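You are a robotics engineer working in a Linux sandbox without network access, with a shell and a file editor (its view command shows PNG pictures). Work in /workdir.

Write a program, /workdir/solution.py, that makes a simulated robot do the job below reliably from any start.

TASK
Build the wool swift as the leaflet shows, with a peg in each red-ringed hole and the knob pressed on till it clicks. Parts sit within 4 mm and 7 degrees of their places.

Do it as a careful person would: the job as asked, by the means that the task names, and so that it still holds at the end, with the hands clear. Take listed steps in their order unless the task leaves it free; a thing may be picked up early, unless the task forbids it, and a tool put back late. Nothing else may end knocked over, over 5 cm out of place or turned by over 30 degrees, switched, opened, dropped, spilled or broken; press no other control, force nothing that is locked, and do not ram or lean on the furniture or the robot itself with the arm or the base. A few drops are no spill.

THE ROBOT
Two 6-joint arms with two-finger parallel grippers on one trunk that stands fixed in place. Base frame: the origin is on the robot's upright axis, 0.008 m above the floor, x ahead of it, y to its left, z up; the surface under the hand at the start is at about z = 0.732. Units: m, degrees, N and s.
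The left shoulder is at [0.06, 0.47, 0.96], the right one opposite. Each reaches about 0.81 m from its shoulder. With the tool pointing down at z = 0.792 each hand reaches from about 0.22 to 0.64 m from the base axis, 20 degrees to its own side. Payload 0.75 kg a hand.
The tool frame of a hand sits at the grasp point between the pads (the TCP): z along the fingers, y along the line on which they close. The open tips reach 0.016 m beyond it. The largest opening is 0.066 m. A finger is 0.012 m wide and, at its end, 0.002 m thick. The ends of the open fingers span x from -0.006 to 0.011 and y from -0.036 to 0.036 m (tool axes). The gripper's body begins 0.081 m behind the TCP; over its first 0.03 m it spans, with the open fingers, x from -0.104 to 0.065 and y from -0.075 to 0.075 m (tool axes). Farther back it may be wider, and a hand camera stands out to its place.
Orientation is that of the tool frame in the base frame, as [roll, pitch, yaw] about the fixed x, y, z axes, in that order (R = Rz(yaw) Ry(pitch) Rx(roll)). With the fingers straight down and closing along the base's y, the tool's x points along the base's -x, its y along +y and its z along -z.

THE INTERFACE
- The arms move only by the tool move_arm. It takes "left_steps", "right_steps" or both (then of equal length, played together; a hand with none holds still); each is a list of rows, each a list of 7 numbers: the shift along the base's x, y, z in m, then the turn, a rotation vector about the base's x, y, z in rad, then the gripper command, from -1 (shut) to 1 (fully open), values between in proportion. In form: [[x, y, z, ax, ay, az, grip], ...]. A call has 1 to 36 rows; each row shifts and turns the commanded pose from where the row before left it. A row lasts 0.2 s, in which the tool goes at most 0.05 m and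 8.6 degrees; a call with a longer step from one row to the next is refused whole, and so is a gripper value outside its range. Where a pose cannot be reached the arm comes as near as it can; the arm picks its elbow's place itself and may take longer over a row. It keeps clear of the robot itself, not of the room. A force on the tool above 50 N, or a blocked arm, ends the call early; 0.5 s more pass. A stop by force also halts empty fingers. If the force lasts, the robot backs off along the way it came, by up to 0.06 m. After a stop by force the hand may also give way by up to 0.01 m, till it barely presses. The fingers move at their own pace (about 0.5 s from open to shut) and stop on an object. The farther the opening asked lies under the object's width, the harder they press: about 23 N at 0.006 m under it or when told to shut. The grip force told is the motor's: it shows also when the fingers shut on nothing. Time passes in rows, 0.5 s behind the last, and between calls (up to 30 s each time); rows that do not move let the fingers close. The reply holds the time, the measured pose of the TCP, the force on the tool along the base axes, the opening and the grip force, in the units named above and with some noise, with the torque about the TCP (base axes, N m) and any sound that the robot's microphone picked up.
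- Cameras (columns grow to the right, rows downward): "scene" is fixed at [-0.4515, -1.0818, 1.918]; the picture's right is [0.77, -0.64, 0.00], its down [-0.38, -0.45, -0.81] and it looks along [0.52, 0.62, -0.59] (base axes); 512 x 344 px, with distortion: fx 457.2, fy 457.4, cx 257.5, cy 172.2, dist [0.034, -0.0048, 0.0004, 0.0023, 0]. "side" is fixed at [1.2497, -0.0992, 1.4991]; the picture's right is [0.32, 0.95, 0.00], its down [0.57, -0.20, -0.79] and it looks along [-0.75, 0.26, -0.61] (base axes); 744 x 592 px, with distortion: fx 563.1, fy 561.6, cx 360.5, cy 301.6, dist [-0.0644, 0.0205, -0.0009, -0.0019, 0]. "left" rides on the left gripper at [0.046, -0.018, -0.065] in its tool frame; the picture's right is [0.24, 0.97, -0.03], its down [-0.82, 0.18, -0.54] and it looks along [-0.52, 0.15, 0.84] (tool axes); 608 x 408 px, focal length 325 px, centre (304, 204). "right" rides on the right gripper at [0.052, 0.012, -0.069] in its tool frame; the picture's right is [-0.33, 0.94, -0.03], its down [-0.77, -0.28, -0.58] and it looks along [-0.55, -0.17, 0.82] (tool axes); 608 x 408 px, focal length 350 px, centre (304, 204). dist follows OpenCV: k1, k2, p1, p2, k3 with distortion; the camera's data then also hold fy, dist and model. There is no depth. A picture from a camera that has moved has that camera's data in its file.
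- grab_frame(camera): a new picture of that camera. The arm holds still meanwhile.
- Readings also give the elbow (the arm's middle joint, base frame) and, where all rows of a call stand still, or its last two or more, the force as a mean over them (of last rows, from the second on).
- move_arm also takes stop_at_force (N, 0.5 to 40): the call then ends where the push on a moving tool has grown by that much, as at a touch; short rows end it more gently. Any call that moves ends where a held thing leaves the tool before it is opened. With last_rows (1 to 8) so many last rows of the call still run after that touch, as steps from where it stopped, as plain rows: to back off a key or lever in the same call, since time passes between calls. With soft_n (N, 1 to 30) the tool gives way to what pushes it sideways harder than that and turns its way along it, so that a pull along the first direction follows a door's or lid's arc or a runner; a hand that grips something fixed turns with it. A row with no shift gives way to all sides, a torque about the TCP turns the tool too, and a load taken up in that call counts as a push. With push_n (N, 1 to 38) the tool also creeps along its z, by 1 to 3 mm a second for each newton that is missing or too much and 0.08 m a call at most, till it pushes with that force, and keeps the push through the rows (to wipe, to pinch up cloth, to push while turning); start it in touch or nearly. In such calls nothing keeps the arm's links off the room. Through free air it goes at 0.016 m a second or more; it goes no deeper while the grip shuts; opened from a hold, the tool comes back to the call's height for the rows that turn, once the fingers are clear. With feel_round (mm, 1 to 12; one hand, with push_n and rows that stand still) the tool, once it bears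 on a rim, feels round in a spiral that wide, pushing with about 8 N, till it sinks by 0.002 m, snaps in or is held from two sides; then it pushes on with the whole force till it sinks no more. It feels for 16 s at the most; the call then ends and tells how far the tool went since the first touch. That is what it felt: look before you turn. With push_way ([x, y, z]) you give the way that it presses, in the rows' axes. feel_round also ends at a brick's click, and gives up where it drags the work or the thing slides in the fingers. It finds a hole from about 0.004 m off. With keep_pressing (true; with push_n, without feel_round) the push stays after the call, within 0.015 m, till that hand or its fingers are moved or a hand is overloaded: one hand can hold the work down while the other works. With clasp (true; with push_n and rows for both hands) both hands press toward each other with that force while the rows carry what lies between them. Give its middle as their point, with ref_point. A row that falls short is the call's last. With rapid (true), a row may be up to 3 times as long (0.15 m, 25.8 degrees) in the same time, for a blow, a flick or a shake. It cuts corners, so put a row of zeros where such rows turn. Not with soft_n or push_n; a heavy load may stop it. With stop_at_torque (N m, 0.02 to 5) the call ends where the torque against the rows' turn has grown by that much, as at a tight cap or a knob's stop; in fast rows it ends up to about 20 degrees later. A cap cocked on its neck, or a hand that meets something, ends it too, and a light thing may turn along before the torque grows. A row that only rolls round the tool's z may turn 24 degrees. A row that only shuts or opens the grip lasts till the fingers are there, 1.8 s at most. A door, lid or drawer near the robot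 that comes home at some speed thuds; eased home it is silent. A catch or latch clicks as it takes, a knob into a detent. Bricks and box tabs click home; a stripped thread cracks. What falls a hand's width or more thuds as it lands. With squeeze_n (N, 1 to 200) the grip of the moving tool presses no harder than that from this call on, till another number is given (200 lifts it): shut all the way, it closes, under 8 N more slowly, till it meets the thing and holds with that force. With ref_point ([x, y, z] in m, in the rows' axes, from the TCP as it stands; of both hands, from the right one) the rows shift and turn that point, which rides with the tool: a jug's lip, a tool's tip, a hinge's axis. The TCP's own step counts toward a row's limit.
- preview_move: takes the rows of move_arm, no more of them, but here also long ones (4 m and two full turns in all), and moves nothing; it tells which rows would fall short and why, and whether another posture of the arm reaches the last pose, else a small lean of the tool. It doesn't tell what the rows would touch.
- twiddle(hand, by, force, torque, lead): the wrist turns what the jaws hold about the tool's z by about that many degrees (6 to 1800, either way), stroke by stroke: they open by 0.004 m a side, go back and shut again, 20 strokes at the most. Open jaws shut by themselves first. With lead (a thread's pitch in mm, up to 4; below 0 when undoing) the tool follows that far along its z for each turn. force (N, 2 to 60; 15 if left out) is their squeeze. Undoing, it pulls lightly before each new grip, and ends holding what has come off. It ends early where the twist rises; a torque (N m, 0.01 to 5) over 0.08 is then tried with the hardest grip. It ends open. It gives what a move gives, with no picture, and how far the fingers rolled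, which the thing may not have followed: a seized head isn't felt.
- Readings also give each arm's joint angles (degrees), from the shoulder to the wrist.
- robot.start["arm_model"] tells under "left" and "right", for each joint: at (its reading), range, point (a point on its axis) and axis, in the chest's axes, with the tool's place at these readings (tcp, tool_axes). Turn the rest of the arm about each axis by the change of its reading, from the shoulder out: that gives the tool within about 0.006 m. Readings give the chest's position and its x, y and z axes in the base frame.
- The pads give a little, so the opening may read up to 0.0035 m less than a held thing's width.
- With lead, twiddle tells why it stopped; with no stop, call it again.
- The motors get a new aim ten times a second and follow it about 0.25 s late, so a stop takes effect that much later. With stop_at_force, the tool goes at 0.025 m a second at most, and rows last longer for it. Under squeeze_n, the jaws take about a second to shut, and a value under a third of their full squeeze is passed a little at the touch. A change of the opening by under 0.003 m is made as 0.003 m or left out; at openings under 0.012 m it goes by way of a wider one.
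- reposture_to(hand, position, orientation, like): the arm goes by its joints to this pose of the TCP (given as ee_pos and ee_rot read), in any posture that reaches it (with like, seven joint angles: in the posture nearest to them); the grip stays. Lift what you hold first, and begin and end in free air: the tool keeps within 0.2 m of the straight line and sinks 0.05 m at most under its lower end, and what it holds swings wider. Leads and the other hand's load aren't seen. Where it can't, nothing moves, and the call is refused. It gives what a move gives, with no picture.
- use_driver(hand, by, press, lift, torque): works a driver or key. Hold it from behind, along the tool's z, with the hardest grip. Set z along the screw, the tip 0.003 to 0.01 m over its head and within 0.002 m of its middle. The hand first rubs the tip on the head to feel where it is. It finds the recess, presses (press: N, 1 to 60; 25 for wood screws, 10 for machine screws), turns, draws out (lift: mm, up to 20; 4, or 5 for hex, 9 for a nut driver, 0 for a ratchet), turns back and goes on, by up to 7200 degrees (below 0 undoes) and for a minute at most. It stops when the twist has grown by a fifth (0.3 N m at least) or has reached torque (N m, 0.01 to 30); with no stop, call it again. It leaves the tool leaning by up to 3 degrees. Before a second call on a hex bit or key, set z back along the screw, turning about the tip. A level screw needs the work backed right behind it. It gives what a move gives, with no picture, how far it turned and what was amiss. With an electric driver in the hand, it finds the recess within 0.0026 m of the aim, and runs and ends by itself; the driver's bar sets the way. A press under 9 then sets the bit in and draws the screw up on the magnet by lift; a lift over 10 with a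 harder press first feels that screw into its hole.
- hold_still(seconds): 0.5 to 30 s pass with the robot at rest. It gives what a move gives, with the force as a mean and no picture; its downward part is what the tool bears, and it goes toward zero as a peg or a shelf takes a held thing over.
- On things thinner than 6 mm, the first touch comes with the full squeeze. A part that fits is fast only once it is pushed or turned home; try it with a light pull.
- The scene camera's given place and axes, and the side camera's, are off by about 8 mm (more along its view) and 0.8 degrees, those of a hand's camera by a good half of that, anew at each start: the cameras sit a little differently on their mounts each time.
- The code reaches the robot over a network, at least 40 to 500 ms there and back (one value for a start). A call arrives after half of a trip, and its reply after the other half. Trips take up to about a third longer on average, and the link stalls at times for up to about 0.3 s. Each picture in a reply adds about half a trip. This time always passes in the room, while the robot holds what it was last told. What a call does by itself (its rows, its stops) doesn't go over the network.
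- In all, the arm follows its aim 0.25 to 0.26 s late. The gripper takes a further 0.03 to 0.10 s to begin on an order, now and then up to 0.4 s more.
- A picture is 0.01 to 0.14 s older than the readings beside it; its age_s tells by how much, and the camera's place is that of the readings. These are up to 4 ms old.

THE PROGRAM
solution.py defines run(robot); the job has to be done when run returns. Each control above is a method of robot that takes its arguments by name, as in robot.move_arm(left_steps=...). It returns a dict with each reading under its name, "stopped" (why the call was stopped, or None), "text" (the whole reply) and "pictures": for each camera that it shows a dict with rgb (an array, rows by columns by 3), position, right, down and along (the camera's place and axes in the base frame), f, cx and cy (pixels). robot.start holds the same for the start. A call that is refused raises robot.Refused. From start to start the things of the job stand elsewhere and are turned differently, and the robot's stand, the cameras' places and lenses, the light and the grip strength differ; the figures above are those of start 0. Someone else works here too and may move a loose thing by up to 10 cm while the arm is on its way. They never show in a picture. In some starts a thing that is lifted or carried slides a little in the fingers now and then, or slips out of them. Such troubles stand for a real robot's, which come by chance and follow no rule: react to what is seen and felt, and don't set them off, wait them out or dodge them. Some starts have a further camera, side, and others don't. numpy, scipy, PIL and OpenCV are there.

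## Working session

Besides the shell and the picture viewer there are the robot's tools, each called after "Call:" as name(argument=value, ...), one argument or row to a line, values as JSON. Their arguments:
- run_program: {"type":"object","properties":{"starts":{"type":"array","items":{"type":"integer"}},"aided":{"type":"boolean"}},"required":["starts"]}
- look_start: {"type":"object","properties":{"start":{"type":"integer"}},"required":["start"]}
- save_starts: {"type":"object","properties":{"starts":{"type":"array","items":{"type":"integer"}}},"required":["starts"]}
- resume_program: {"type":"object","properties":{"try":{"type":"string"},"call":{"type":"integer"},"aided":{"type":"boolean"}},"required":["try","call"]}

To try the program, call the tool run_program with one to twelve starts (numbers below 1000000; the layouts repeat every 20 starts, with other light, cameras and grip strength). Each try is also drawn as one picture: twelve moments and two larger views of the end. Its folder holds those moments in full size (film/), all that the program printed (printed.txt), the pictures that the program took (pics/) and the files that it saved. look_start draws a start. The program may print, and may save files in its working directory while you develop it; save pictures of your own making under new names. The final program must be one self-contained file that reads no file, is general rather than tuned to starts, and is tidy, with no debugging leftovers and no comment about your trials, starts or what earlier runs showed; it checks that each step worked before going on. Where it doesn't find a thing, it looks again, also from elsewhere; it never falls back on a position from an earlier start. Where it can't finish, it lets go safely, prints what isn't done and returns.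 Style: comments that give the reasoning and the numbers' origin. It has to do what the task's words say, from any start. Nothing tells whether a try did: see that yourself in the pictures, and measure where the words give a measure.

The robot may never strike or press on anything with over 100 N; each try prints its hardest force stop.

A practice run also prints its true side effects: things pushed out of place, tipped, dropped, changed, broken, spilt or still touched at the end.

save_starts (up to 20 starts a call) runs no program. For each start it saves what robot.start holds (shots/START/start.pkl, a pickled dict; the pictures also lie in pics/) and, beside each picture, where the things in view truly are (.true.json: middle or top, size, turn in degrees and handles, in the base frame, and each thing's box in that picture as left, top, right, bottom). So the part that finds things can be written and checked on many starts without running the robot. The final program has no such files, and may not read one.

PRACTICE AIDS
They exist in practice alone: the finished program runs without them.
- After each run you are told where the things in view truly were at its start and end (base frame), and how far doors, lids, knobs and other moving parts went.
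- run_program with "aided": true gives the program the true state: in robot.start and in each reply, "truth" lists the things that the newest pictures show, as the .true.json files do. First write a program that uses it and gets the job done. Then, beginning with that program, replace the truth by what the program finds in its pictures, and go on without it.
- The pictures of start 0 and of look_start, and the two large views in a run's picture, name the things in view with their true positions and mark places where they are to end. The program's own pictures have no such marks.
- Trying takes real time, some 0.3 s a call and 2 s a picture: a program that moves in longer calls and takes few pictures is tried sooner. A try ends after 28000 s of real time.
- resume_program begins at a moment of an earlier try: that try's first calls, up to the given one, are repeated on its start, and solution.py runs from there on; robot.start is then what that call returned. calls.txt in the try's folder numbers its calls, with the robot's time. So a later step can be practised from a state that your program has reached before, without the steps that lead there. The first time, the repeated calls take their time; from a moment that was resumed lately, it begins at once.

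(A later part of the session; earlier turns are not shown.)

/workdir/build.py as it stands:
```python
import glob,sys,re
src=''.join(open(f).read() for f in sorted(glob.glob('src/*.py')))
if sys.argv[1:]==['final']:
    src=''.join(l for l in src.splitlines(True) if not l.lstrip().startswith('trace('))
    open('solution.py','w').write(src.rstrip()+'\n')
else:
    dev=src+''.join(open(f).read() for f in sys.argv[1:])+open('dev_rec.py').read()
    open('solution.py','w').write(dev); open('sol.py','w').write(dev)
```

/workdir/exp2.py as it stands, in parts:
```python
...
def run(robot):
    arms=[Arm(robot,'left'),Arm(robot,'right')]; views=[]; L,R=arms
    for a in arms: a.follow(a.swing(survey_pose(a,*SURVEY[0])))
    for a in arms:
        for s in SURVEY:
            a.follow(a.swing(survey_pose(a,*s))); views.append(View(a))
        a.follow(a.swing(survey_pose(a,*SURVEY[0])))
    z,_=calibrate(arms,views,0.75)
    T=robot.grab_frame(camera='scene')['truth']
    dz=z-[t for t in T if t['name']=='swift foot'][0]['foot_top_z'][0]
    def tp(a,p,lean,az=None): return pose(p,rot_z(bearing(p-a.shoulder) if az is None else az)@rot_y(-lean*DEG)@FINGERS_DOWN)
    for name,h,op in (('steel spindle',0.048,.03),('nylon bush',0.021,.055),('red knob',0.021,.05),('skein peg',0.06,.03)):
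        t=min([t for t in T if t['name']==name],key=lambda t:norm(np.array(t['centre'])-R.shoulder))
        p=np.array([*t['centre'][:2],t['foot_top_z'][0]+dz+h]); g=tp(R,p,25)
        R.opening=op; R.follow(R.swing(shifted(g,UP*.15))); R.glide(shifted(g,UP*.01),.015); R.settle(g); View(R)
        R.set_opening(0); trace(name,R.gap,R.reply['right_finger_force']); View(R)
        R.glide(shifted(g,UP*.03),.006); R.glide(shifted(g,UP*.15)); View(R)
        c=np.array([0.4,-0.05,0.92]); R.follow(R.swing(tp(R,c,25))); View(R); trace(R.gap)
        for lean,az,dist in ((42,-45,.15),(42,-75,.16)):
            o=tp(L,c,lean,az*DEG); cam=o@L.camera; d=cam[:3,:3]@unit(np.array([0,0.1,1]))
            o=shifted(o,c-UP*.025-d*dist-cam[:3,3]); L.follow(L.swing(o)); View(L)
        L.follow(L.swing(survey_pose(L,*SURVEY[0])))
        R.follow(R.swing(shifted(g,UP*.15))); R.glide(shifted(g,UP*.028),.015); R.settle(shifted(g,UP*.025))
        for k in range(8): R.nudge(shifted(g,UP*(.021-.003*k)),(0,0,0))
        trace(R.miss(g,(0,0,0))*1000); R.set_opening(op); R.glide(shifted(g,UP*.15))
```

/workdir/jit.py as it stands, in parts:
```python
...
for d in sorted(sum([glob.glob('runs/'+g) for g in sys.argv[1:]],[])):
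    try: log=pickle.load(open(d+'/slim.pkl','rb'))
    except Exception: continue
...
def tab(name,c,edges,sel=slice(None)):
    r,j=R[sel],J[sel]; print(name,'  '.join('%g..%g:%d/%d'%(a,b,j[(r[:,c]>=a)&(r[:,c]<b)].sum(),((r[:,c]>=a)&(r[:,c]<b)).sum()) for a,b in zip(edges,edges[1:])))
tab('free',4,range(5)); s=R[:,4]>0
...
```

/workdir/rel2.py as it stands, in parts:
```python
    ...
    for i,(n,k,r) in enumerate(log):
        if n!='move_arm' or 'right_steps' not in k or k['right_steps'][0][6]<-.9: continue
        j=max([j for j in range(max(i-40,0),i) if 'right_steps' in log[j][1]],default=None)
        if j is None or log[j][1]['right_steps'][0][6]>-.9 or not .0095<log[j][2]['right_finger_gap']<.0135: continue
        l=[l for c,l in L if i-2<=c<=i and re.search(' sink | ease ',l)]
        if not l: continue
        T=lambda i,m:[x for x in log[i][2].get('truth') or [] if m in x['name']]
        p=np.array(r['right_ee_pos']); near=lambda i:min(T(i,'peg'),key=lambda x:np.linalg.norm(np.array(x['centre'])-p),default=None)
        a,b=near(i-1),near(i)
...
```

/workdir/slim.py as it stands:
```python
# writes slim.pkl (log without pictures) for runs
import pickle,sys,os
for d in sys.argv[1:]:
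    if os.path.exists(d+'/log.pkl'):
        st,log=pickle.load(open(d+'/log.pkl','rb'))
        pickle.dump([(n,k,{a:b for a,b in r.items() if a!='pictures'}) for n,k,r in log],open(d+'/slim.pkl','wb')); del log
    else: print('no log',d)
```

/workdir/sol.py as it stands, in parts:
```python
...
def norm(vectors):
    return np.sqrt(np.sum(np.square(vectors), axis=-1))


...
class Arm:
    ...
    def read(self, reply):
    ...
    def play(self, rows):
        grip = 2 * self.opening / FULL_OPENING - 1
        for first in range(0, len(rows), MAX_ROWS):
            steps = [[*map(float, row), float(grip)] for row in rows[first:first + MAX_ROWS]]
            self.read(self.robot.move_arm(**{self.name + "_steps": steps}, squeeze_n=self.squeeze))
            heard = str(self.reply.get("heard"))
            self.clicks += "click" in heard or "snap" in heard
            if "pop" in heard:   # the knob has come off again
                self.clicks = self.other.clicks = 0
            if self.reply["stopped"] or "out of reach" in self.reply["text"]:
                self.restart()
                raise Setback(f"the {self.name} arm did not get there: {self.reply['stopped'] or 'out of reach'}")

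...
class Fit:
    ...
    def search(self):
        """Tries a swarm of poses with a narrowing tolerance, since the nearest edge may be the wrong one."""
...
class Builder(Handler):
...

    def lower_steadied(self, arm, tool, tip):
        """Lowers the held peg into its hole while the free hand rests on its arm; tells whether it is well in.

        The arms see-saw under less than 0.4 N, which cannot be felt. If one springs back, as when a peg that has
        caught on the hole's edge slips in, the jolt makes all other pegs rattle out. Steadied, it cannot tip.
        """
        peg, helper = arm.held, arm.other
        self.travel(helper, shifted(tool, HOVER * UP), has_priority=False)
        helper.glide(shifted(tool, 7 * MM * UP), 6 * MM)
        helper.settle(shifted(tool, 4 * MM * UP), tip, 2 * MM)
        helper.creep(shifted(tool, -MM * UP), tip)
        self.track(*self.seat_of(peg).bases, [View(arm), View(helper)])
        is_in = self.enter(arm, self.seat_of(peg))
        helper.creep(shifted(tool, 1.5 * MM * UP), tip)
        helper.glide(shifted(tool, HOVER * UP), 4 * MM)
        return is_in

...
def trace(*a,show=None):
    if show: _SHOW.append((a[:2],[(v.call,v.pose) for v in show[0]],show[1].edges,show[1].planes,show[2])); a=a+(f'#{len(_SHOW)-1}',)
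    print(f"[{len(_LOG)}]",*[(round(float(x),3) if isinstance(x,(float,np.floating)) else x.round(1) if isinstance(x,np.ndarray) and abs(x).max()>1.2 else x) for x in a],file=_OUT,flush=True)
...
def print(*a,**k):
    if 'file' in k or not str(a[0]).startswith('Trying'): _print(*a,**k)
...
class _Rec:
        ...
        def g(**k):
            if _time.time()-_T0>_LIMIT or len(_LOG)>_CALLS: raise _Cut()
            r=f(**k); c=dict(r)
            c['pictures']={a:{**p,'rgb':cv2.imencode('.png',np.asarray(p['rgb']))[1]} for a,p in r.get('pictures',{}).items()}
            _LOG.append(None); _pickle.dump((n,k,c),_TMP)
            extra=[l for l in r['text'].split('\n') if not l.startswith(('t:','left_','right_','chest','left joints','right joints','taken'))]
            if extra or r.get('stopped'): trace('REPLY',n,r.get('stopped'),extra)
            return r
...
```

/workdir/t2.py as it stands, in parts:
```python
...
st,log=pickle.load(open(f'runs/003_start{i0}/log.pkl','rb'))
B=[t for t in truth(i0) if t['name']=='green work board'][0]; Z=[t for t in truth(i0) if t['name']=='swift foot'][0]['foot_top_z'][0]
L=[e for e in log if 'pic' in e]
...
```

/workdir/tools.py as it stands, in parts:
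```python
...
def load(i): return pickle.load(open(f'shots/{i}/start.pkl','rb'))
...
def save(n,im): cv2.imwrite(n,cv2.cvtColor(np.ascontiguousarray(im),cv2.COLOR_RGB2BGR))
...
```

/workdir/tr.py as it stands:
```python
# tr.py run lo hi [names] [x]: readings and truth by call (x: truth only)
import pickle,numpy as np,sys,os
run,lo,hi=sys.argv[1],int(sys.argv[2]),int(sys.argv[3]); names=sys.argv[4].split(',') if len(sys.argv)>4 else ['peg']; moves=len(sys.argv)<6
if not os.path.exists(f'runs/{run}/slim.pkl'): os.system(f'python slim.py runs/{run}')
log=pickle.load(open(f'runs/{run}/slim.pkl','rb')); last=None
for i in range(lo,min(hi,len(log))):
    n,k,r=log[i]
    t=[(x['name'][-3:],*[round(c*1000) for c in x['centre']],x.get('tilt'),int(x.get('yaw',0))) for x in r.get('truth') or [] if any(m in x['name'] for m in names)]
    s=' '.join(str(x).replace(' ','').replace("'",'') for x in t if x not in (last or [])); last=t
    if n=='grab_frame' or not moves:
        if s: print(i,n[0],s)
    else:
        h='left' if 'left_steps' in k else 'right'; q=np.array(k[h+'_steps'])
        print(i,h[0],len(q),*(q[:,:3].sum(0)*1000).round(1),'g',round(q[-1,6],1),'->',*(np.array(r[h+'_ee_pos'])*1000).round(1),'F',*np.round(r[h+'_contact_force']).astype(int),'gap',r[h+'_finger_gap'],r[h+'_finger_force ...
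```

```bash
cd /workdir && export OMP_NUM_THREADS=1; python tr.py 044_start210 334 349 peg,arm,knob | cut -c1-270; tail -1 runs/044_start210/trace.txt
```

```text
334 r 1 0.1 0.1 0.3 g -1.0 -> 441.7 -40.6 844.5 F -4 -4 -4 gap 0.0111 9.8  (arm,402,63,794,0,112) (arm,401,64,794,0,22) (peg,498,102,842,0,-2) (peg,441,-34,842,0,90) (peg,363,161,842,0,-141) (peg,304,24,842,0,41) (nob,402,63,817,1,179)
335 r 1 0.2 0.1 0.3 g -1.0 -> 442.2 -40.7 844.9 F -5 -6 -3 gap 0.0111 10.0  (peg,498,103,842,0,-2) (peg,363,161,842,0,-140)
336 r 4 0.0 0.0 0.0 g -0.1 -> 442.9 -41.2 845.2 F 1 1 -2 gap 0.03 0.1  
337 r 1 -1.2 -0.5 -0.1 g -0.1 -> 443.2 -41.1 845.3 F 5 8 -1 gap 0.03 0.1  
338 r 1 -1.1 0.3 2.6 g -0.1 -> 443.2 -41.2 845.3 F 8 8 -3 gap 0.03 0.1  
339 r 1 -0.6 0.0 1.6 g -0.1 -> 442.1 -40.8 844.8 F 8 11 -3 gap 0.03 0.1  
340 r 4 0.0 0.0 0.0 g -1.0 -> 441.4 -41.3 844.0 F 9 14 0 gap 0.0111 10.7  (peg,362,160,842,0,-140)
341 r 1 -0.1 1.0 -5.3 g -1.0 -> 441.5 -41.2 844.1 F 0 -1 0 gap 0.0111 10.4  
342 r 4 0.0 0.0 0.0 g -0.1 -> 440.8 -40.9 844.2 F 0 0 -1 gap 0.03 0.1  (peg,362,161,842,0,-140)
343 r 1 1.3 -0.9 1.4 g -0.1 -> 441.0 -40.9 844.2 F -4 -5 -4 gap 0.03 0.1  
344 r 1 1.1 -0.1 3.7 g -0.1 -> 441.5 -41.1 845.0 F 2 3 -3 gap 0.03 0.0  
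345 r 4 0.0 0.0 0.0 g -1.0 -> 442.0 -41.6 844.9 F 3 4 0 gap 0.0111 9.8  (arm,401,63,794,0,22) (peg,442,-35,842,1,90) (peg,362,160,842,0,-140) (peg,304,23,842,0,41)
346 r 1 -1.2 0.9 -3.6 g -1.0 -> 442.3 -41.5 845.2 F -4 -6 0 gap 0.0111 9.5  
347 r 1 -0.6 0.7 0.2 g -1.0 -> 441.8 -40.3 846.2 F -4 -7 0 gap 0.0111 9.3  (arm,401,64,794,0,113) (peg,442,-34,844,1,90) (peg,361,161,841,0,-140) (peg,304,24,842,0,41) (nob,401,64,817,1,179)
348 r 4 0.0 0.0 0.0 g -0.1 -> 442.0 -39.5 846.6 F 5 7 0 gap 0.03 0.1 thud, thud, thud, thud (arm,401,63,794,0,114) (arm,401,63,794,0,25) (peg,545,18,756,89,25) (peg,431,-40,847,17,-24) (peg,304,303,756,89,14) (peg,6,435,28,109,-138) (nob,401,64,817,0,178)
[349] real time 590.114 cpu 2.236
```

```bash
cd /workdir && export OMP_NUM_THREADS=1 && cat > rel3.py <<'E'
# rel3.py GLOB...: true drop of the peg at each release on the swift
import glob,sys,pickle,numpy as np,re,collections
rows=[]
for d in sorted(sum([glob.glob('runs/'+g) for g in sys.argv[1:]],[])):
    try: log=pickle.load(open(d+'/slim.pkl','rb'))
    except Exception: continue
    L=[(int(l[1:l.index(']')]),l) for l in open(d+'/trace.txt').read().splitlines() if l[:1]=='[']
    for i,(n,k,r) in enumerate(log):
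        if n!='move_arm' or 'right_steps' not in k or k['right_steps'][0][6]<-.9: continue
        j=max([j for j in range(max(i-40,0),i) if 'right_steps' in log[j][1]],default=None)
        if j is None or log[j][1]['right_steps'][0][6]>-.9 or not .0095<log[j][2]['right_finger_gap']<.0135: continue
        T=lambda i,m:[x for x in log[i][2].get('truth') or [] if m in x['name']]
        p=np.array(r['right_ee_pos']); near=lambda i:min(T(i,'peg'),key=lambda x:np.linalg.norm(np.array(x['centre'])-p),default=None)
        a,b=near(i-1),near(i); A=T(i-1,'arm')
        if not(a and b and len(A)==2 and T(i-1,'knob')) or a['tilt']>10: continue
        rad=np.subtract(a['centre'],A[0]['centre'])[:2]
        if not .095<np.linalg.norm(rad)<.125: continue
        ang=np.degrees(np.arctan2(rad[1],rad[0])); own=int(abs((ang-A[0]['yaw']+90)%180-90)>45)
        sc=A[0]['size'][0]/.335; drop=(np.mean([a['centre'][2],np.mean(a['foot_top_z'])])-np.mean([[x['centre'][2],np.mean(x['foot_top_z'])] for x in A]))*1e3-51.1*sc
        l=[l for c,l in L if i-2<=c<=i and re.search(' sink | ease ',l)]
        boom=np.linalg.norm(np.array(a['centre'])-b['centre'])>.008+max(drop,0)*1e-3 or b['tilt']>9
        rows.append((int(d[5:8]),int(d.split('start')[1]),i,bool(l) and 'sink' in l[-1],own,drop,a['tilt'],T(i-1,'knob')[0]['tilt'],A[own]['tilt'],A[1-own]['tilt'],log[j][2]['right_finger_force'],*(p-log[j][2]['right_ee_pos'])*1e3,boom))
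R=np.array(rows,float); np.save('v/rel3.npy',R); np.set_printoptions(precision=1,suppress=True,linewidth=150)
def tab(name,c,edges,sel):
    r=R[sel]; print(name,'  '.join('%g..%g:%d/%d'%(a,b,r[(r[:,c]>=a)&(r[:,c]<b),-1].sum(),((r[:,c]>=a)&(r[:,c]<b)).sum()) for a,b in zip(edges,edges[1:])))
E=[-9,-1,0,.5,1,1.5,2,2.5,3.5,6,12,30]; u=R[:,3]==0
tab('unsteadied',5,E,u); tab(' kt<=2',5,E,u&(R[:,7]<3)); tab('steadied',5,E,~u); s=R[:,5]<6
tab('dark',4,range(3),s); tab('tilt',6,range(6),s); tab('kt',7,range(7),s); tab('grip',10,[0,8,15,40],s)
print('run start call steadied dark drop tilt kt own other grip dxyz'); print(R[(R[:,-1]>0)&s][:,:-1])
print(R[R[:,0]==44][:,5])
E
python rel3.py '01[369]*' '023*' '025*' '027*' '029*' '037*' '041*' '044*'
```

```text
unsteadied -9..-1:2/3  -1..0:2/18  0..0.5:0/24  0.5..1:0/39  1..1.5:1/47  1.5..2:0/40  2..2.5:1/27  2.5..3.5:3/26  3.5..6:3/31  6..12:0/2  12..30:30/39
 kt<=2 -9..-1:0/1  -1..0:0/12  0..0.5:0/24  0.5..1:0/36  1..1.5:1/41  1.5..2:0/34  2..2.5:1/21  2.5..3.5:1/21  3.5..6:3/26  6..12:0/0  12..30:21/27
steadied -9..-1:0/0  -1..0:0/0  0..0.5:0/4  0.5..1:1/14  1..1.5:0/14  1.5..2:0/9  2..2.5:0/7  2.5..3.5:0/9  3.5..6:1/6  6..12:1/1  12..30:0/0
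dark 0..1:3/177  1..2:11/141
tilt 0..1:2/126  1..2:5/170  2..3:5/19  3..4:1/2  4..5:1/1
kt 0..1:3/95  1..2:2/111  2..3:1/58  3..4:5/28  4..5:2/20  5..6:1/6
grip 0..8:6/224  8..15:1/37  15..40:7/57
run start call steadied dark drop tilt kt own other grip dxyz
[[ 13.   47.  418.    0.    1.   -1.9   1.    4.    2.    0.   22.9  -0.1  -0.6  -1.6]
 [ 13.   49.  467.    0.    0.   -4.5   1.    3.    8.    8.   33.4   0.    0.2   0.1]
 [ 19.   84.  560.    0.    1.    4.6   2.    1.    0.    0.   19.8  -0.4  -0.1  -0.3]
 [ 19.   86.  449.    0.    1.    3.4   2.    0.    0.    0.   33.3  -0.7  -0.1  -2.2]
 [ 19.   94.  463.    0.    1.    3.4   1.    3.    0.    0.   33.   -0.1  -0.4  -0.4]
 [ 19.   95.  625.    0.    0.    5.    2.    0.    0.    0.   28.9  -0.2   0.2  -0.1]
 [ 19.   99.  613.    0.    1.    3.9   4.    0.    0.    0.   31.5  -0.2  -0.4  -1.5]
 [ 25.  127.  673.    1.    1.    3.6   0.    3.    2.    0.    5.5  -0.2   0.1  -0.8]
 [ 27.  159.  525.    1.    1.    0.6   2.    3.    0.    0.    5.    0.    0.1   0. ]
 [ 29.  191.  623.    0.    1.   -0.3   0.    3.    0.    0.    5.5   0.9  -0.2  -0.5]
 [ 37.  200.  696.    0.    1.    2.8   3.    4.    0.    0.    3.1   0.2   0.2   0.2]
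 [ 37.  212.  583.    0.    1.   -0.4   2.    5.    1.    0.    5.3   0.3   1.1   1.4]
 [ 37.  213.  821.    0.    1.    1.3   1.    2.    0.    0.    6.3   0.3  -0.6  -0.2]
 [ 44.  210.  348.    0.    0.    2.3   1.    1.    0.    0.    9.3   0.2   0.8   0.4]]
[ 0.6  0.3  1.6  1.8  0.3  2.6  0.8  1.6  2.6  1.6  0.6  0.8  2.3  1.6  1.2 -0.2  0.6  1.4  1.3  2.2  2.3 -0.6  0.8  2.8  2.3  2.3 -0.2  1.3  1.8
  0.6  0.6  0.3  2.3]
```

```bash
cd /workdir && export OMP_NUM_THREADS=1 && python build.py && wc -l src/*.py solution.py && df -h . | tail -1
```

```text
   114 src/00_head.py
   195 src/10_shape.py
   306 src/20_arm.py
   104 src/30_view.py
   106 src/35_calib.py
   120 src/40_fit.py
    96 src/45_search.py
   188 src/50_part.py
   350 src/60_bench.py
   352 src/65_hands.py
   480 src/70_build.py
  2451 solution.py
  4862 total
/dev/vda        252G  4.8G   77G   6% /
```

```bash
cd /workdir && sed -n 1,420p src/70_build.py
```

```text
# ---------------------------------------------------------------- building

ARMS_TO_FEET = 40 * DEG   # the light arm's turn against the light foot in the leaflet's view from above
HOLE_FLOOR = 4            # mm of wood under the foot's blind hole
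KNOB_GAP = 3.5            # mm between arms and knob: 4.8 as it rests on the spindle, 2 once it has clicked
SINKING = 0.7 * MM        # twice what the cameras err by in a ring's height, half of what throws pegs out
PEG_FALL = 2.5 * MM       # a peg that falls farther as it is let go may rattle out,
PEG_TILT = 1.3 * DEG      # and so may one that leans by 2 degrees, at which it jams in its hole
LEAN = 1.3 * MM           # by this the knob may stand off the middle; a degree of the spindle is 1.05 mm
DRIFT = 1.0 * MM          # and by this the arms, as a peg is let go
PEG_PLAY = 0.5 * MM       # of a peg in its hole, to either side
PEG_SQUEEZE = 10          # N while a peg goes in: it swivels under 4, and pads that are pressed flat would flick it


class Builder(Handler):
    """Puts the swift together."""

    def __init__(self, robot):
        super().__init__(robot)
        self.site = None         # the foot's place
        self.rings = []          # the pegs' places
        self.lean = np.zeros(3)  # how far the knob stands off the middle of the feet
        self.disturbed = False   # whether the swift may have been touched since it was last looked at

    def make_kit(self):
        """The parts in the leaflet's order."""
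        scale = self.scale
        self.foot, self.cross_foot = Bar("foot", FOOT, True, scale), Bar("cross foot", FOOT, False, scale)
        self.light_arm = Bar("light arm", ARM, True, scale, PEG_HOLES)
        self.dark_arm = Bar("dark arm", ARM, False, scale, PEG_HOLES)
        self.spindle, self.bush, self.knob = Spindle("spindle", scale), Bush("bush", scale), Knob("knob", scale)
        self.pegs = [Peg(f"peg {number}", scale) for number in (1, 2, 3, 4)]
        self.stack = [self.foot, self.cross_foot, self.spindle, self.bush, self.light_arm, self.dark_arm, self.knob]
        self.parts = self.stack + self.pegs
        self.foot.riders = self.cross_foot.riders = self.parts
        self.light_arm.riders = self.dark_arm.riders = [self.light_arm, self.dark_arm, *self.pegs]
        self.spindle.holders = [self.board @ pose(BLOCK_HOLE * scale * MM)]
        for peg in self.pegs:
            peg.holders = [self.board @ pose(hole * scale * MM) for hole in RACK_HOLES]

    def take_stock(self):
        views = self.survey()
        self.make_kit()
        search = Search(views, apply(self.board, WORK_AREA))
        # The plainest things first, so that their edges are not taken for a smaller thing's.
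        for alike in ([self.light_arm, self.dark_arm], [self.foot, self.cross_foot], self.pegs, [self.knob],
                      [self.bush], [self.spindle]):
            self.find(alike, search)
        for part in self.parts:
            if part.pose is None:
                views += self.locate(part)
        for light, dark in ((self.foot, self.cross_foot), (self.light_arm, self.dark_arm)):
            dark.pose, light.pose = sorted((light.pose, dark.pose),
                                           key=lambda frame: self.colour_of(dark.shape, frame, views, ())[1])
            for bar in (light, dark):   # both were sought by the dark one's shape, which is the light one's overturned
                self.refit(bar, views, guesses=bar.lookalikes())
        # The hand leans outward, so the nearest pegs are taken first.
        shoulder = min((arm.shoulder for arm in self.arms), key=lambda point: norm(point - self.pegs[0].middle))
        frames = sorted((peg.pose for peg in self.pegs), key=lambda frame: norm(frame[:3, 3] - shoulder))
        for peg, frame in zip(self.pegs, frames):
            peg.pose = frame
        self.peg_shoulder = shoulder
        self.rings = [ring for bar in (self.light_arm, self.dark_arm) for ring in self.find_rings(bar, views)]

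    def find_rings(self, bar, views):
        """The red-ringed holes of an arm, one in each half, as (arm, place along it)."""
        def redness(x):
            points = apply(bar.pose, ([x, 0, ARM[2]] + 0.41 * RING * spokes(16)) * self.scale * MM)
            seen = [(view, points[view.shows(points)]) for view in views]
            tones = [sample(view.tones, view.project(spots)[None])[0] for view, spots in seen if len(spots)]
            return np.median(np.concatenate(tones) @ [0, 1, -1]) if tones else -np.inf

        place = abs(max(PEG_HOLES, key=redness))
        trace("rings", bar.name, place, [round(redness(x)) if np.isfinite(redness(x)) else None for x in PEG_HOLES])
        bar.shape = bar.make_shape((-place, place))
        return [(bar, side * place * self.scale * MM) for side in (-1, 1)]

    # ---- where things go

    def choose_site(self):
        """A pose for the foot at which the swift stands clear of the other parts and both hands reach all of it.

        Best is midway between the shoulders, just clear of the robot's stand, with each foot pointing at a shoulder.
        """
        def crowding(site):
            crossed = [site, site @ pose(axes=rot_z(np.pi / 2))]
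            feet = np.concatenate([apply(frame, self.foot.shape.skin[::3]) for frame in crossed])
            if np.any(abs(apply(inverse(self.board), feet)[:, :2]) > BOARD[:2] * self.scale * MM / 2):
                return np.inf
            raised = pose((self.foot.height + self.bush.height) * UP, rot_z(ARMS_TO_FEET))
            arms = np.concatenate([apply(frame @ raised, self.light_arm.shape.skin[::3]) for frame in crossed])
            late = self.fixtures + [part.body for part in (self.knob, *self.pegs)]
            rooms = np.array([clearance(feet, self.bodies(self.foot), 0.06), clearance(arms, late, 0.06)])
            return np.sum((0.06 / rooms - 1) ** 2) if rooms.min() > 0.01 else np.inf

        options = []
        for x, y, turn in itertools.product(np.arange(0.36, 0.56, 0.015), np.arange(-0.12, 0.13, 0.02),
                                            range(-40, 41, 10)):
            site = pose([x, y, self.level], rot_z((50 + turn) * DEG))
            # The hand that sets the pegs has to reach past the middle, if with a light load and more lean.
            rings = apply(site @ pose(axes=rot_z(ARMS_TO_FEET)), self.rings[0][1] * spokes(4))
            reach = max(norm((rings - self.peg_shoulder)[:, :2]).max() - 0.02,
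                        *(norm((site[:3, 3] - arm.shoulder)[:2]) for arm in self.arms))
            options.append((((reach - 0.55) / 0.05) ** 2 + (turn / 25) ** 2, site))
        _, site = cheapest(options, crowding)
        if site is None:
            raise Setback("there is no room for the swift")
        trace("site", site[:3, 3], bearing(site[:3, 0]) / DEG, _)
        return site

    def seat_of(self, part):
        """The part's seat on the swift as that was last seen."""
        def upright(place, height, turn=0.0):
            return pose([*place[:2], self.level + height], rot_z(turn))

        def across(bar):
            return bearing(bar.pose[:3, 0]) + np.pi / 2

        if part is self.foot:
            return Seat(self.site)
        feet = self.foot.height
        if part is self.cross_foot:
            return Seat(upright(self.foot.middle, 0, across(self.foot)), feet, [self.foot])
        hole = apply(self.cross_foot.pose, feet * UP)
        floor = HOLE_FLOOR * self.scale * MM
        if part is self.spindle:
            return Seat(upright(hole, floor), feet - floor, [self.foot, self.cross_foot])
        tip, length = apply(self.spindle.pose, self.spindle.height * UP), floor + self.spindle.height
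        post = [self.cross_foot, self.spindle]
        if part is self.bush:
            return Seat(upright(hole, feet), length - feet, post, tip)
        under = feet + self.bush.height
        if part is self.light_arm:
            turn = across(self.cross_foot) + ARMS_TO_FEET
            return Seat(upright(self.spindle.middle, under, turn), length - under, post, tip)
        if part is self.dark_arm:
            return Seat(upright(self.light_arm.middle, under, across(self.light_arm)), length - under, [self.light_arm])
        if part is self.knob:
            over = under + self.dark_arm.height + KNOB_GAP * self.scale * MM
            return Seat(upright(self.dark_arm.middle, over), length - over, [self.dark_arm])
        bar, place = self.rings[self.pegs.index(part)]
        tenon = PEG[2][1] * self.scale * MM
        return Seat(pose(apply(bar.pose, [place, 0, bar.height]) - tenon * UP), tenon, [bar])

    def is_seated(self, part):
        """Whether the part, as last seen, is within a little less than the 4 mm and 7 degrees that are asked."""
        offset = inverse(self.seat_of(part).pose) @ part.pose
        turn = abs(wrap(bearing(offset[:3, 0]), np.pi))
        trace("seated?", part.name, offset[:3, 3] / MM, "tilt", tilt_of(offset) / DEG, "turn", turn / DEG)
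        # The spindle keeps bush and knob straight; they are too squat for their tilt to be seen that finely.
        if tilt_of(offset) > (25 if part in (self.bush, self.knob) else 6.5) * DEG or abs(offset[2, 3]) > 3.5 * MM:
            return False
        if part is self.foot:   # it need only be handy
            return norm(offset[:2, 3]) < 10 * MM and turn < 6 * DEG
        return norm(offset[:2, 3]) < 3.5 * MM and (turn < 6 * DEG or not isinstance(part, Bar))

    # ---- mounting

    def rest_for(self, arm, peg):
        """How the free hand may rest on the other end of a peg's arm, as (tool pose, lowest fingertip); or None."""
        bar, place = self.rings[self.pegs.index(peg)]
        things, busy = self.bodies(bar) + self.ground + self.clutter, self.swept(arm.other, self.seat_of(peg))
        options = []
        for rank, along in enumerate(LANDS):
            spot = apply(bar.pose, [-np.sign(place) * along * self.scale * MM, 0, bar.height])
            for lean, side_lean, spin in itertools.product(range(-10, 51, 10), range(-30, 31, 15), range(-90, 91, 30)):
                axes = leaning(arm, spot, lean, side_lean, spin)
                tip = FINGERTIPS[np.argmin(FINGERTIPS @ axes[2])]
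                tool = pose(spot - axes @ tip, axes)
                options.append((arm.strain(tool) + 0.3 * rank ** 2 + 2 * (1 + axes[2, 2]), (tool, tip)))

        def crowding(option):
            bodies = arm.bodies(arm.reach(option[0]), 0)
            room = min(clearance(skin_of(bodies), things, 0.04), clearance(skin_of(bodies[2:]), [bar.body], 0.04),
                       clearance(skin_of(bodies), busy, 0.055) - 0.015)
            return (0.04 / room - 1) ** 2 if room > 0.012 else np.inf

        def cut_off(option):
            return np.inf if self.route(arm, shifted(option[0], HOVER * UP), arm.other.joints) is None else 0

        arm.set_opening(0)
        _, choice = cheapest(options, crowding, cut_off)
        trace("steady", peg.name, "cost", _, choice and arm.joints_for(choice[0]) / DEG)
        if choice is None:
            arm.set_opening(FULL_OPENING)
        return choice

    def lower_steadied(self, arm, tool, tip):
        """Lowers the held peg into its hole while the free hand rests on its arm; tells whether it is well in.

        The arms see-saw under less than 0.4 N, which cannot be felt. If one springs back, as when a peg that has
        caught on the hole's edge slips in, the jolt makes all other pegs rattle out. Steadied, it cannot tip.
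        """
        peg, helper = arm.held, arm.other
        self.travel(helper, shifted(tool, HOVER * UP), has_priority=False)
        helper.glide(shifted(tool, 7 * MM * UP), 6 * MM)
        helper.settle(shifted(tool, 4 * MM * UP), tip, 2 * MM)
        helper.creep(shifted(tool, -MM * UP), tip)
        self.track(*self.seat_of(peg).bases, [View(arm), View(helper)])
        is_in = self.enter(arm, self.seat_of(peg))
        helper.creep(shifted(tool, 1.5 * MM * UP), tip)
        helper.glide(shifted(tool, HOVER * UP), 4 * MM)
        return is_in

    def ease_in(self, arm, untouched):
        """Eases the held peg down into an arm that is free to tip; tells whether it may be let go.

        It goes by small steps, while both cameras watch whether its seat leaves the place that it had untouched.
        In the end it has to hang straight and free just over its seat, or the pegs may jump as it is let go.
        """
        def heights():
            """Of the peg over its seat, and of the seat under its level."""
            over = (arm.tool @ arm.hold)[2, 3] - seat.pose[2, 3]
            return over, level - seat.pose[2, 3] - min(over, 0)

        peg, tip, slack = arm.held, arm.hold[:3, 3], 1.0
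        seat, inside = self.seat_of(peg), False
        # Looks from different sides differ by up to a millimetre.
        level = np.clip(seat.pose[2, 3], untouched.pose[2, 3] - MM, untouched.pose[2, 3] + MM)
        along = seat.bases[0].pose[:3, 0] * [1, 1, 0]
        way, wanted = arm.fine_way(self.tool_for(arm, seat.pose), tip), heights()[0]
        if wanted > seat.depth:
            wanted = seat.depth + 4 * MM
            arm.glide(way(wanted + 3 * MM), 6 * MM)
            arm.settle(way(wanted), tip, MM)
        for _ in range(40):
            self.check_load(arm, seat, [View(arm), View(arm.other)])
            seat, seen = self.seat_of(peg), arm.tool
            if heights()[0] > seat.depth:
                level = seat.pose[2, 3]
            to_go, sunk = heights()
            # How far the arm is off centre lengthwise, which tilts the spindle; the knob shows that 1.7 times as large.
            drift = along @ ((seat.pose - untouched.pose)[:3, 3] + self.lean / 1.7)
            trace("ease", "to go", to_go / MM, "sunk", sunk / MM, "off", ((seen @ arm.hold) - seat.pose)[:2, 3] / MM, "wanted", wanted / MM, "tilt", tilt_of(seen @ arm.hold) / DEG, "drift", drift / MM)
            inside = to_go < seat.depth - 3.5 * MM   # the chamfers of hole and peg are 2 mm deep together
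            home = to_go - min(sunk, 0) < PEG_FALL and abs(sunk) < SINKING
            straight = tilt_of(seen @ arm.hold) < PEG_TILT * slack
            if home and straight and abs(drift) < DRIFT * slack or sunk > SINKING and not inside:
                break
            if home or not inside:
                back = inside * (drift + np.clip(drift, -PEG_PLAY, PEG_PLAY)) * along
                tip = arm.hold[:3, 3]
                way = arm.fine_way(self.tool_for(arm, shifted(seat.at(sunk), -back)), tip)
            if home:   # straightening it takes the jerky shoulder, so that is done higher up, and not for ever
                wanted, slack = PEG_FALL * (0.7 if straight else 1.5), slack + 0.1
                arm.nudge(way(wanted), tip, fine=straight)
                continue
            for _ in range(6):
                wanted += 0.6 * MM if sunk > SINKING else -0.6 * MM
                arm.nudge(way(wanted), tip, fine=True)
                if sunk > SINKING or abs(arm.miss(seen, tip)[2]) > 0.6 * MM:
                    break
        return inside

    def enter_peg(self, arm, seat):
        """Gets the held peg into its hole, with the free hand's help if that gets there; tells whether it is in."""
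        rest = self.rest_for(arm.other, arm.held)
        try:
            if rest:
                if not self.lower_steadied(arm, *rest):
                    return False
                self.park(arm.other, has_priority=False)
                self.inspect_load(arm, seat)
                trace("relevel", (self.seat_of(arm.held).pose[2, 3] - seat.pose[2, 3]) / MM)
            return self.ease_in(arm, seat) or self.back_out(arm, seat)
        except Setback as setback:
            trace("PEG SETBACK", setback)
            # Once it is well in, letting go unseen is safer than pulling it out, which lifts the arm and drops it.
            if (arm.tool @ arm.hold)[2, 3] > seat.pose[2, 3] + seat.depth / 2:
                self.back_out(arm, seat)
                raise
            return True

    def enter(self, arm, seat):
        """Lowers the held part into its seat, or else lifts it clear again; tells whether it is in."""
        return self.lower(arm, seat) or self.back_out(arm, seat)

    def back_out(self, arm, seat):
        arm.glide(self.tool_for(arm, seat.at(seat.depth + HOVER)), 6 * MM)
        return False

    def insert(self, arm):
        """Puts the held part into its seat, and looks whether it is there."""
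        part = arm.held
        opening = self.carry(arm, self.seat_of(part))
        enter = self.enter
        if part in self.pegs:
            enter = self.enter_peg
            arm.set_opening(0, PEG_SQUEEZE)
        self.disturbed = True
        for _ in range(3):
            self.inspect_load(arm, self.seat_of(part))
            if enter(arm, self.seat_of(part)):
                break
        else:
            raise Setback(f"the {part.name} does not go in")
        self.let_go(arm, opening)
        seat, views = self.seat_of(part), [View(arm), View(arm.other)]
        part.pose = seat.pose
        for base in seat.bases:
            self.track(base, views)
        if not (self.refit(part, views) and self.is_seated(part)):
            raise Setback(f"the {part.name} is not seen in its seat")
        self.disturbed = False

    def touch_knob(self, pushes):
        """Sets two fingertips on the knob's dome and pushes with these forces in turn; returns the arm and its aim."""
        knob, opening = self.knob, 13 * MM   # tips this far apart centre themselves on the dome
        frame, options = pose(knob.middle - knob.shape.middle), []
        for arm, lean in itertools.product(self.arms, (0, 10, 20, 30, 40)):
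            grip = grip_at(knob.height * UP, lean * DEG, norm(TIPS - PAD))
            cost, hand = self.hand_for(arm, knob, frame, grip, LIFT, [opening])
            options.append((cost + (lean / 20) ** 2, (arm, hand)))
        _, choice = cheapest(options)
        if choice is None:
            raise Unreachable("no hand gets at the knob")
        arm, (tool, _) = choice
        trace("press", arm.name, arm.joints_for(tool) / DEG, tilt_of(tool) / DEG)
        self.park(arm.other)
        arm.opening = opening
        self.travel(arm, shifted(tool, LIFT * UP))
        self.disturbed = True
        arm.sink(lambda height: shifted(tool, height * UP), TIPS, 2 * MM, -8 * MM, pushes)
        return arm, tool

    def press_knob(self):
        """Presses on the knob, harder and harder, till it clicks. Fingers that grip it would slide."""
        arm, tool = self.touch_knob(range(0, 40, 3))
        arm.glide(shifted(tool, LIFT * UP))
        if not self.clicked:
            raise Setback("the knob has not clicked")

    def spindle_lean(self):
        """How far the knob is seen to stand beside the crossing of the feet, in plan."""
        feet, views = (self.foot, self.cross_foot), []
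        for _ in range(3):
            views.append(self.look(skin_of([self.bush.body, self.knob.body]), views, distance=0.2))
        self.track(self.dark_arm, views)
        if not all([self.refit(part, views, spreads(3, 1, 1, 2)) for part in (*feet, self.knob)]):
            return np.zeros(3)
        sides = np.array([foot.pose[:3, 1] * [1, 1, 0] for foot in feet])
        return [side @ (self.knob.middle - foot.middle) for side, foot in zip(sides, feet)] @ sides

    def right_spindle(self):
        """Draws the knob over the middle of the feet, with two fingertips resting on it.

        The spindle has 5 degrees of play in the feet. Once it leans by 3, pegs are apt to rattle out.
        """
        self.lean = self.spindle_lean()
        trace("lean", self.lean / MM)
        for _ in range(3):
            if norm(self.lean) < LEAN:
                break
            arm, tool = self.touch_knob((0, 0, 3, 5))
            tool = shifted(tool, -1.2 * self.lean)   # its top is a fifth farther from the feet than its middle
            for _ in range(8):
                arm.nudge(shifted(tool, -arm.miss(tool, TIPS) * UP), TIPS, push=5)
                trace("   drag", arm.miss(tool, TIPS) / MM)
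                if norm(arm.miss(tool, TIPS)[:2]) < 0.6 * MM:
                    break
            arm.glide(shifted(tool, LIFT * UP), 6 * MM)
            self.lean = self.spindle_lean()
            trace("lean", self.lean / MM)

    @property
    def clicked(self):
        return any(arm.clicks for arm in self.arms)

    def fetch(self, part):
        """Picks a part up so that it can go into its seat, unless it is there. It may have to be laid anew first."""
        for _ in range(3):
            views = self.locate(part)
            if part is self.foot:
                self.site = self.choose_site()
            if self.is_seated(part):
                return
            overturned = isinstance(part, Bar) and tilt_of(part.pose) > 45 * DEG
            seat = self.seat_of(part)
            plan = self.plan_grip(part, Seat(part.pose) if overturned else seat)
            if plan is None:
                place = self.stopover(part, seat)
                self.pick_up(part, views, *self.plan_grip(part, place))
                self.lay_down(self.carrier, place)
                continue
            self.pick_up(part, views, *plan)
            if overturned:
                self.hand_over(self.carrier)
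            if self.hand_at(self.carrier, seat):
                return
            self.put_back(self.carrier)
        raise Setback(f"the {part.name} cannot be taken the right way up")

    def mount(self, part):
        """One try at having a part in its seat. After two tries with one grip, it is put back and gripped anew."""
        if self.carrier and (self.carrier.held is not part or part.tries % 2):
            self.put_back(self.carrier)
        if part in self.pegs and sum(peg.tries for peg in self.pegs) == 1:
            # First the ring on the helping hand's side, which that cannot steady, then the one next to the robot.
            order = [0.3, np.sign(self.peg_shoulder[1]), 0]
            self.rings.sort(key=lambda ring: apply(ring[0].pose, [ring[1], 0, 0]) @ order)
        if part in self.pegs and not self.carrier:
            with contextlib.suppress(Unreachable):
                self.right_spindle()
        if not self.carrier:
            self.fetch(part)
        if self.carrier:
            self.insert(self.carrier)
        if part is self.knob and not self.clicked:
            self.press_knob()
        part.mounted = True

    def check_swift(self):
        """Looks where the swift stands now; what is not seen in its seat has to be mounted anew."""
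        mounted = [part for part in self.parts if part.mounted]
        views = []
        for _ in range(3 if mounted else 0):
            views.append(self.look(skin_of([part.body for part in mounted]), views, distance=0.28))
        # The feet may have been pushed over the felt, and the arms turn freely.
        for bar in [bar for bar in (self.cross_foot, self.foot) if bar.mounted][:1]:
            self.track(bar, views, spreads(5, 1, 1, 4), [shifted(bar.pose, way) for way in (0, *0.012 * spokes(6))])
```

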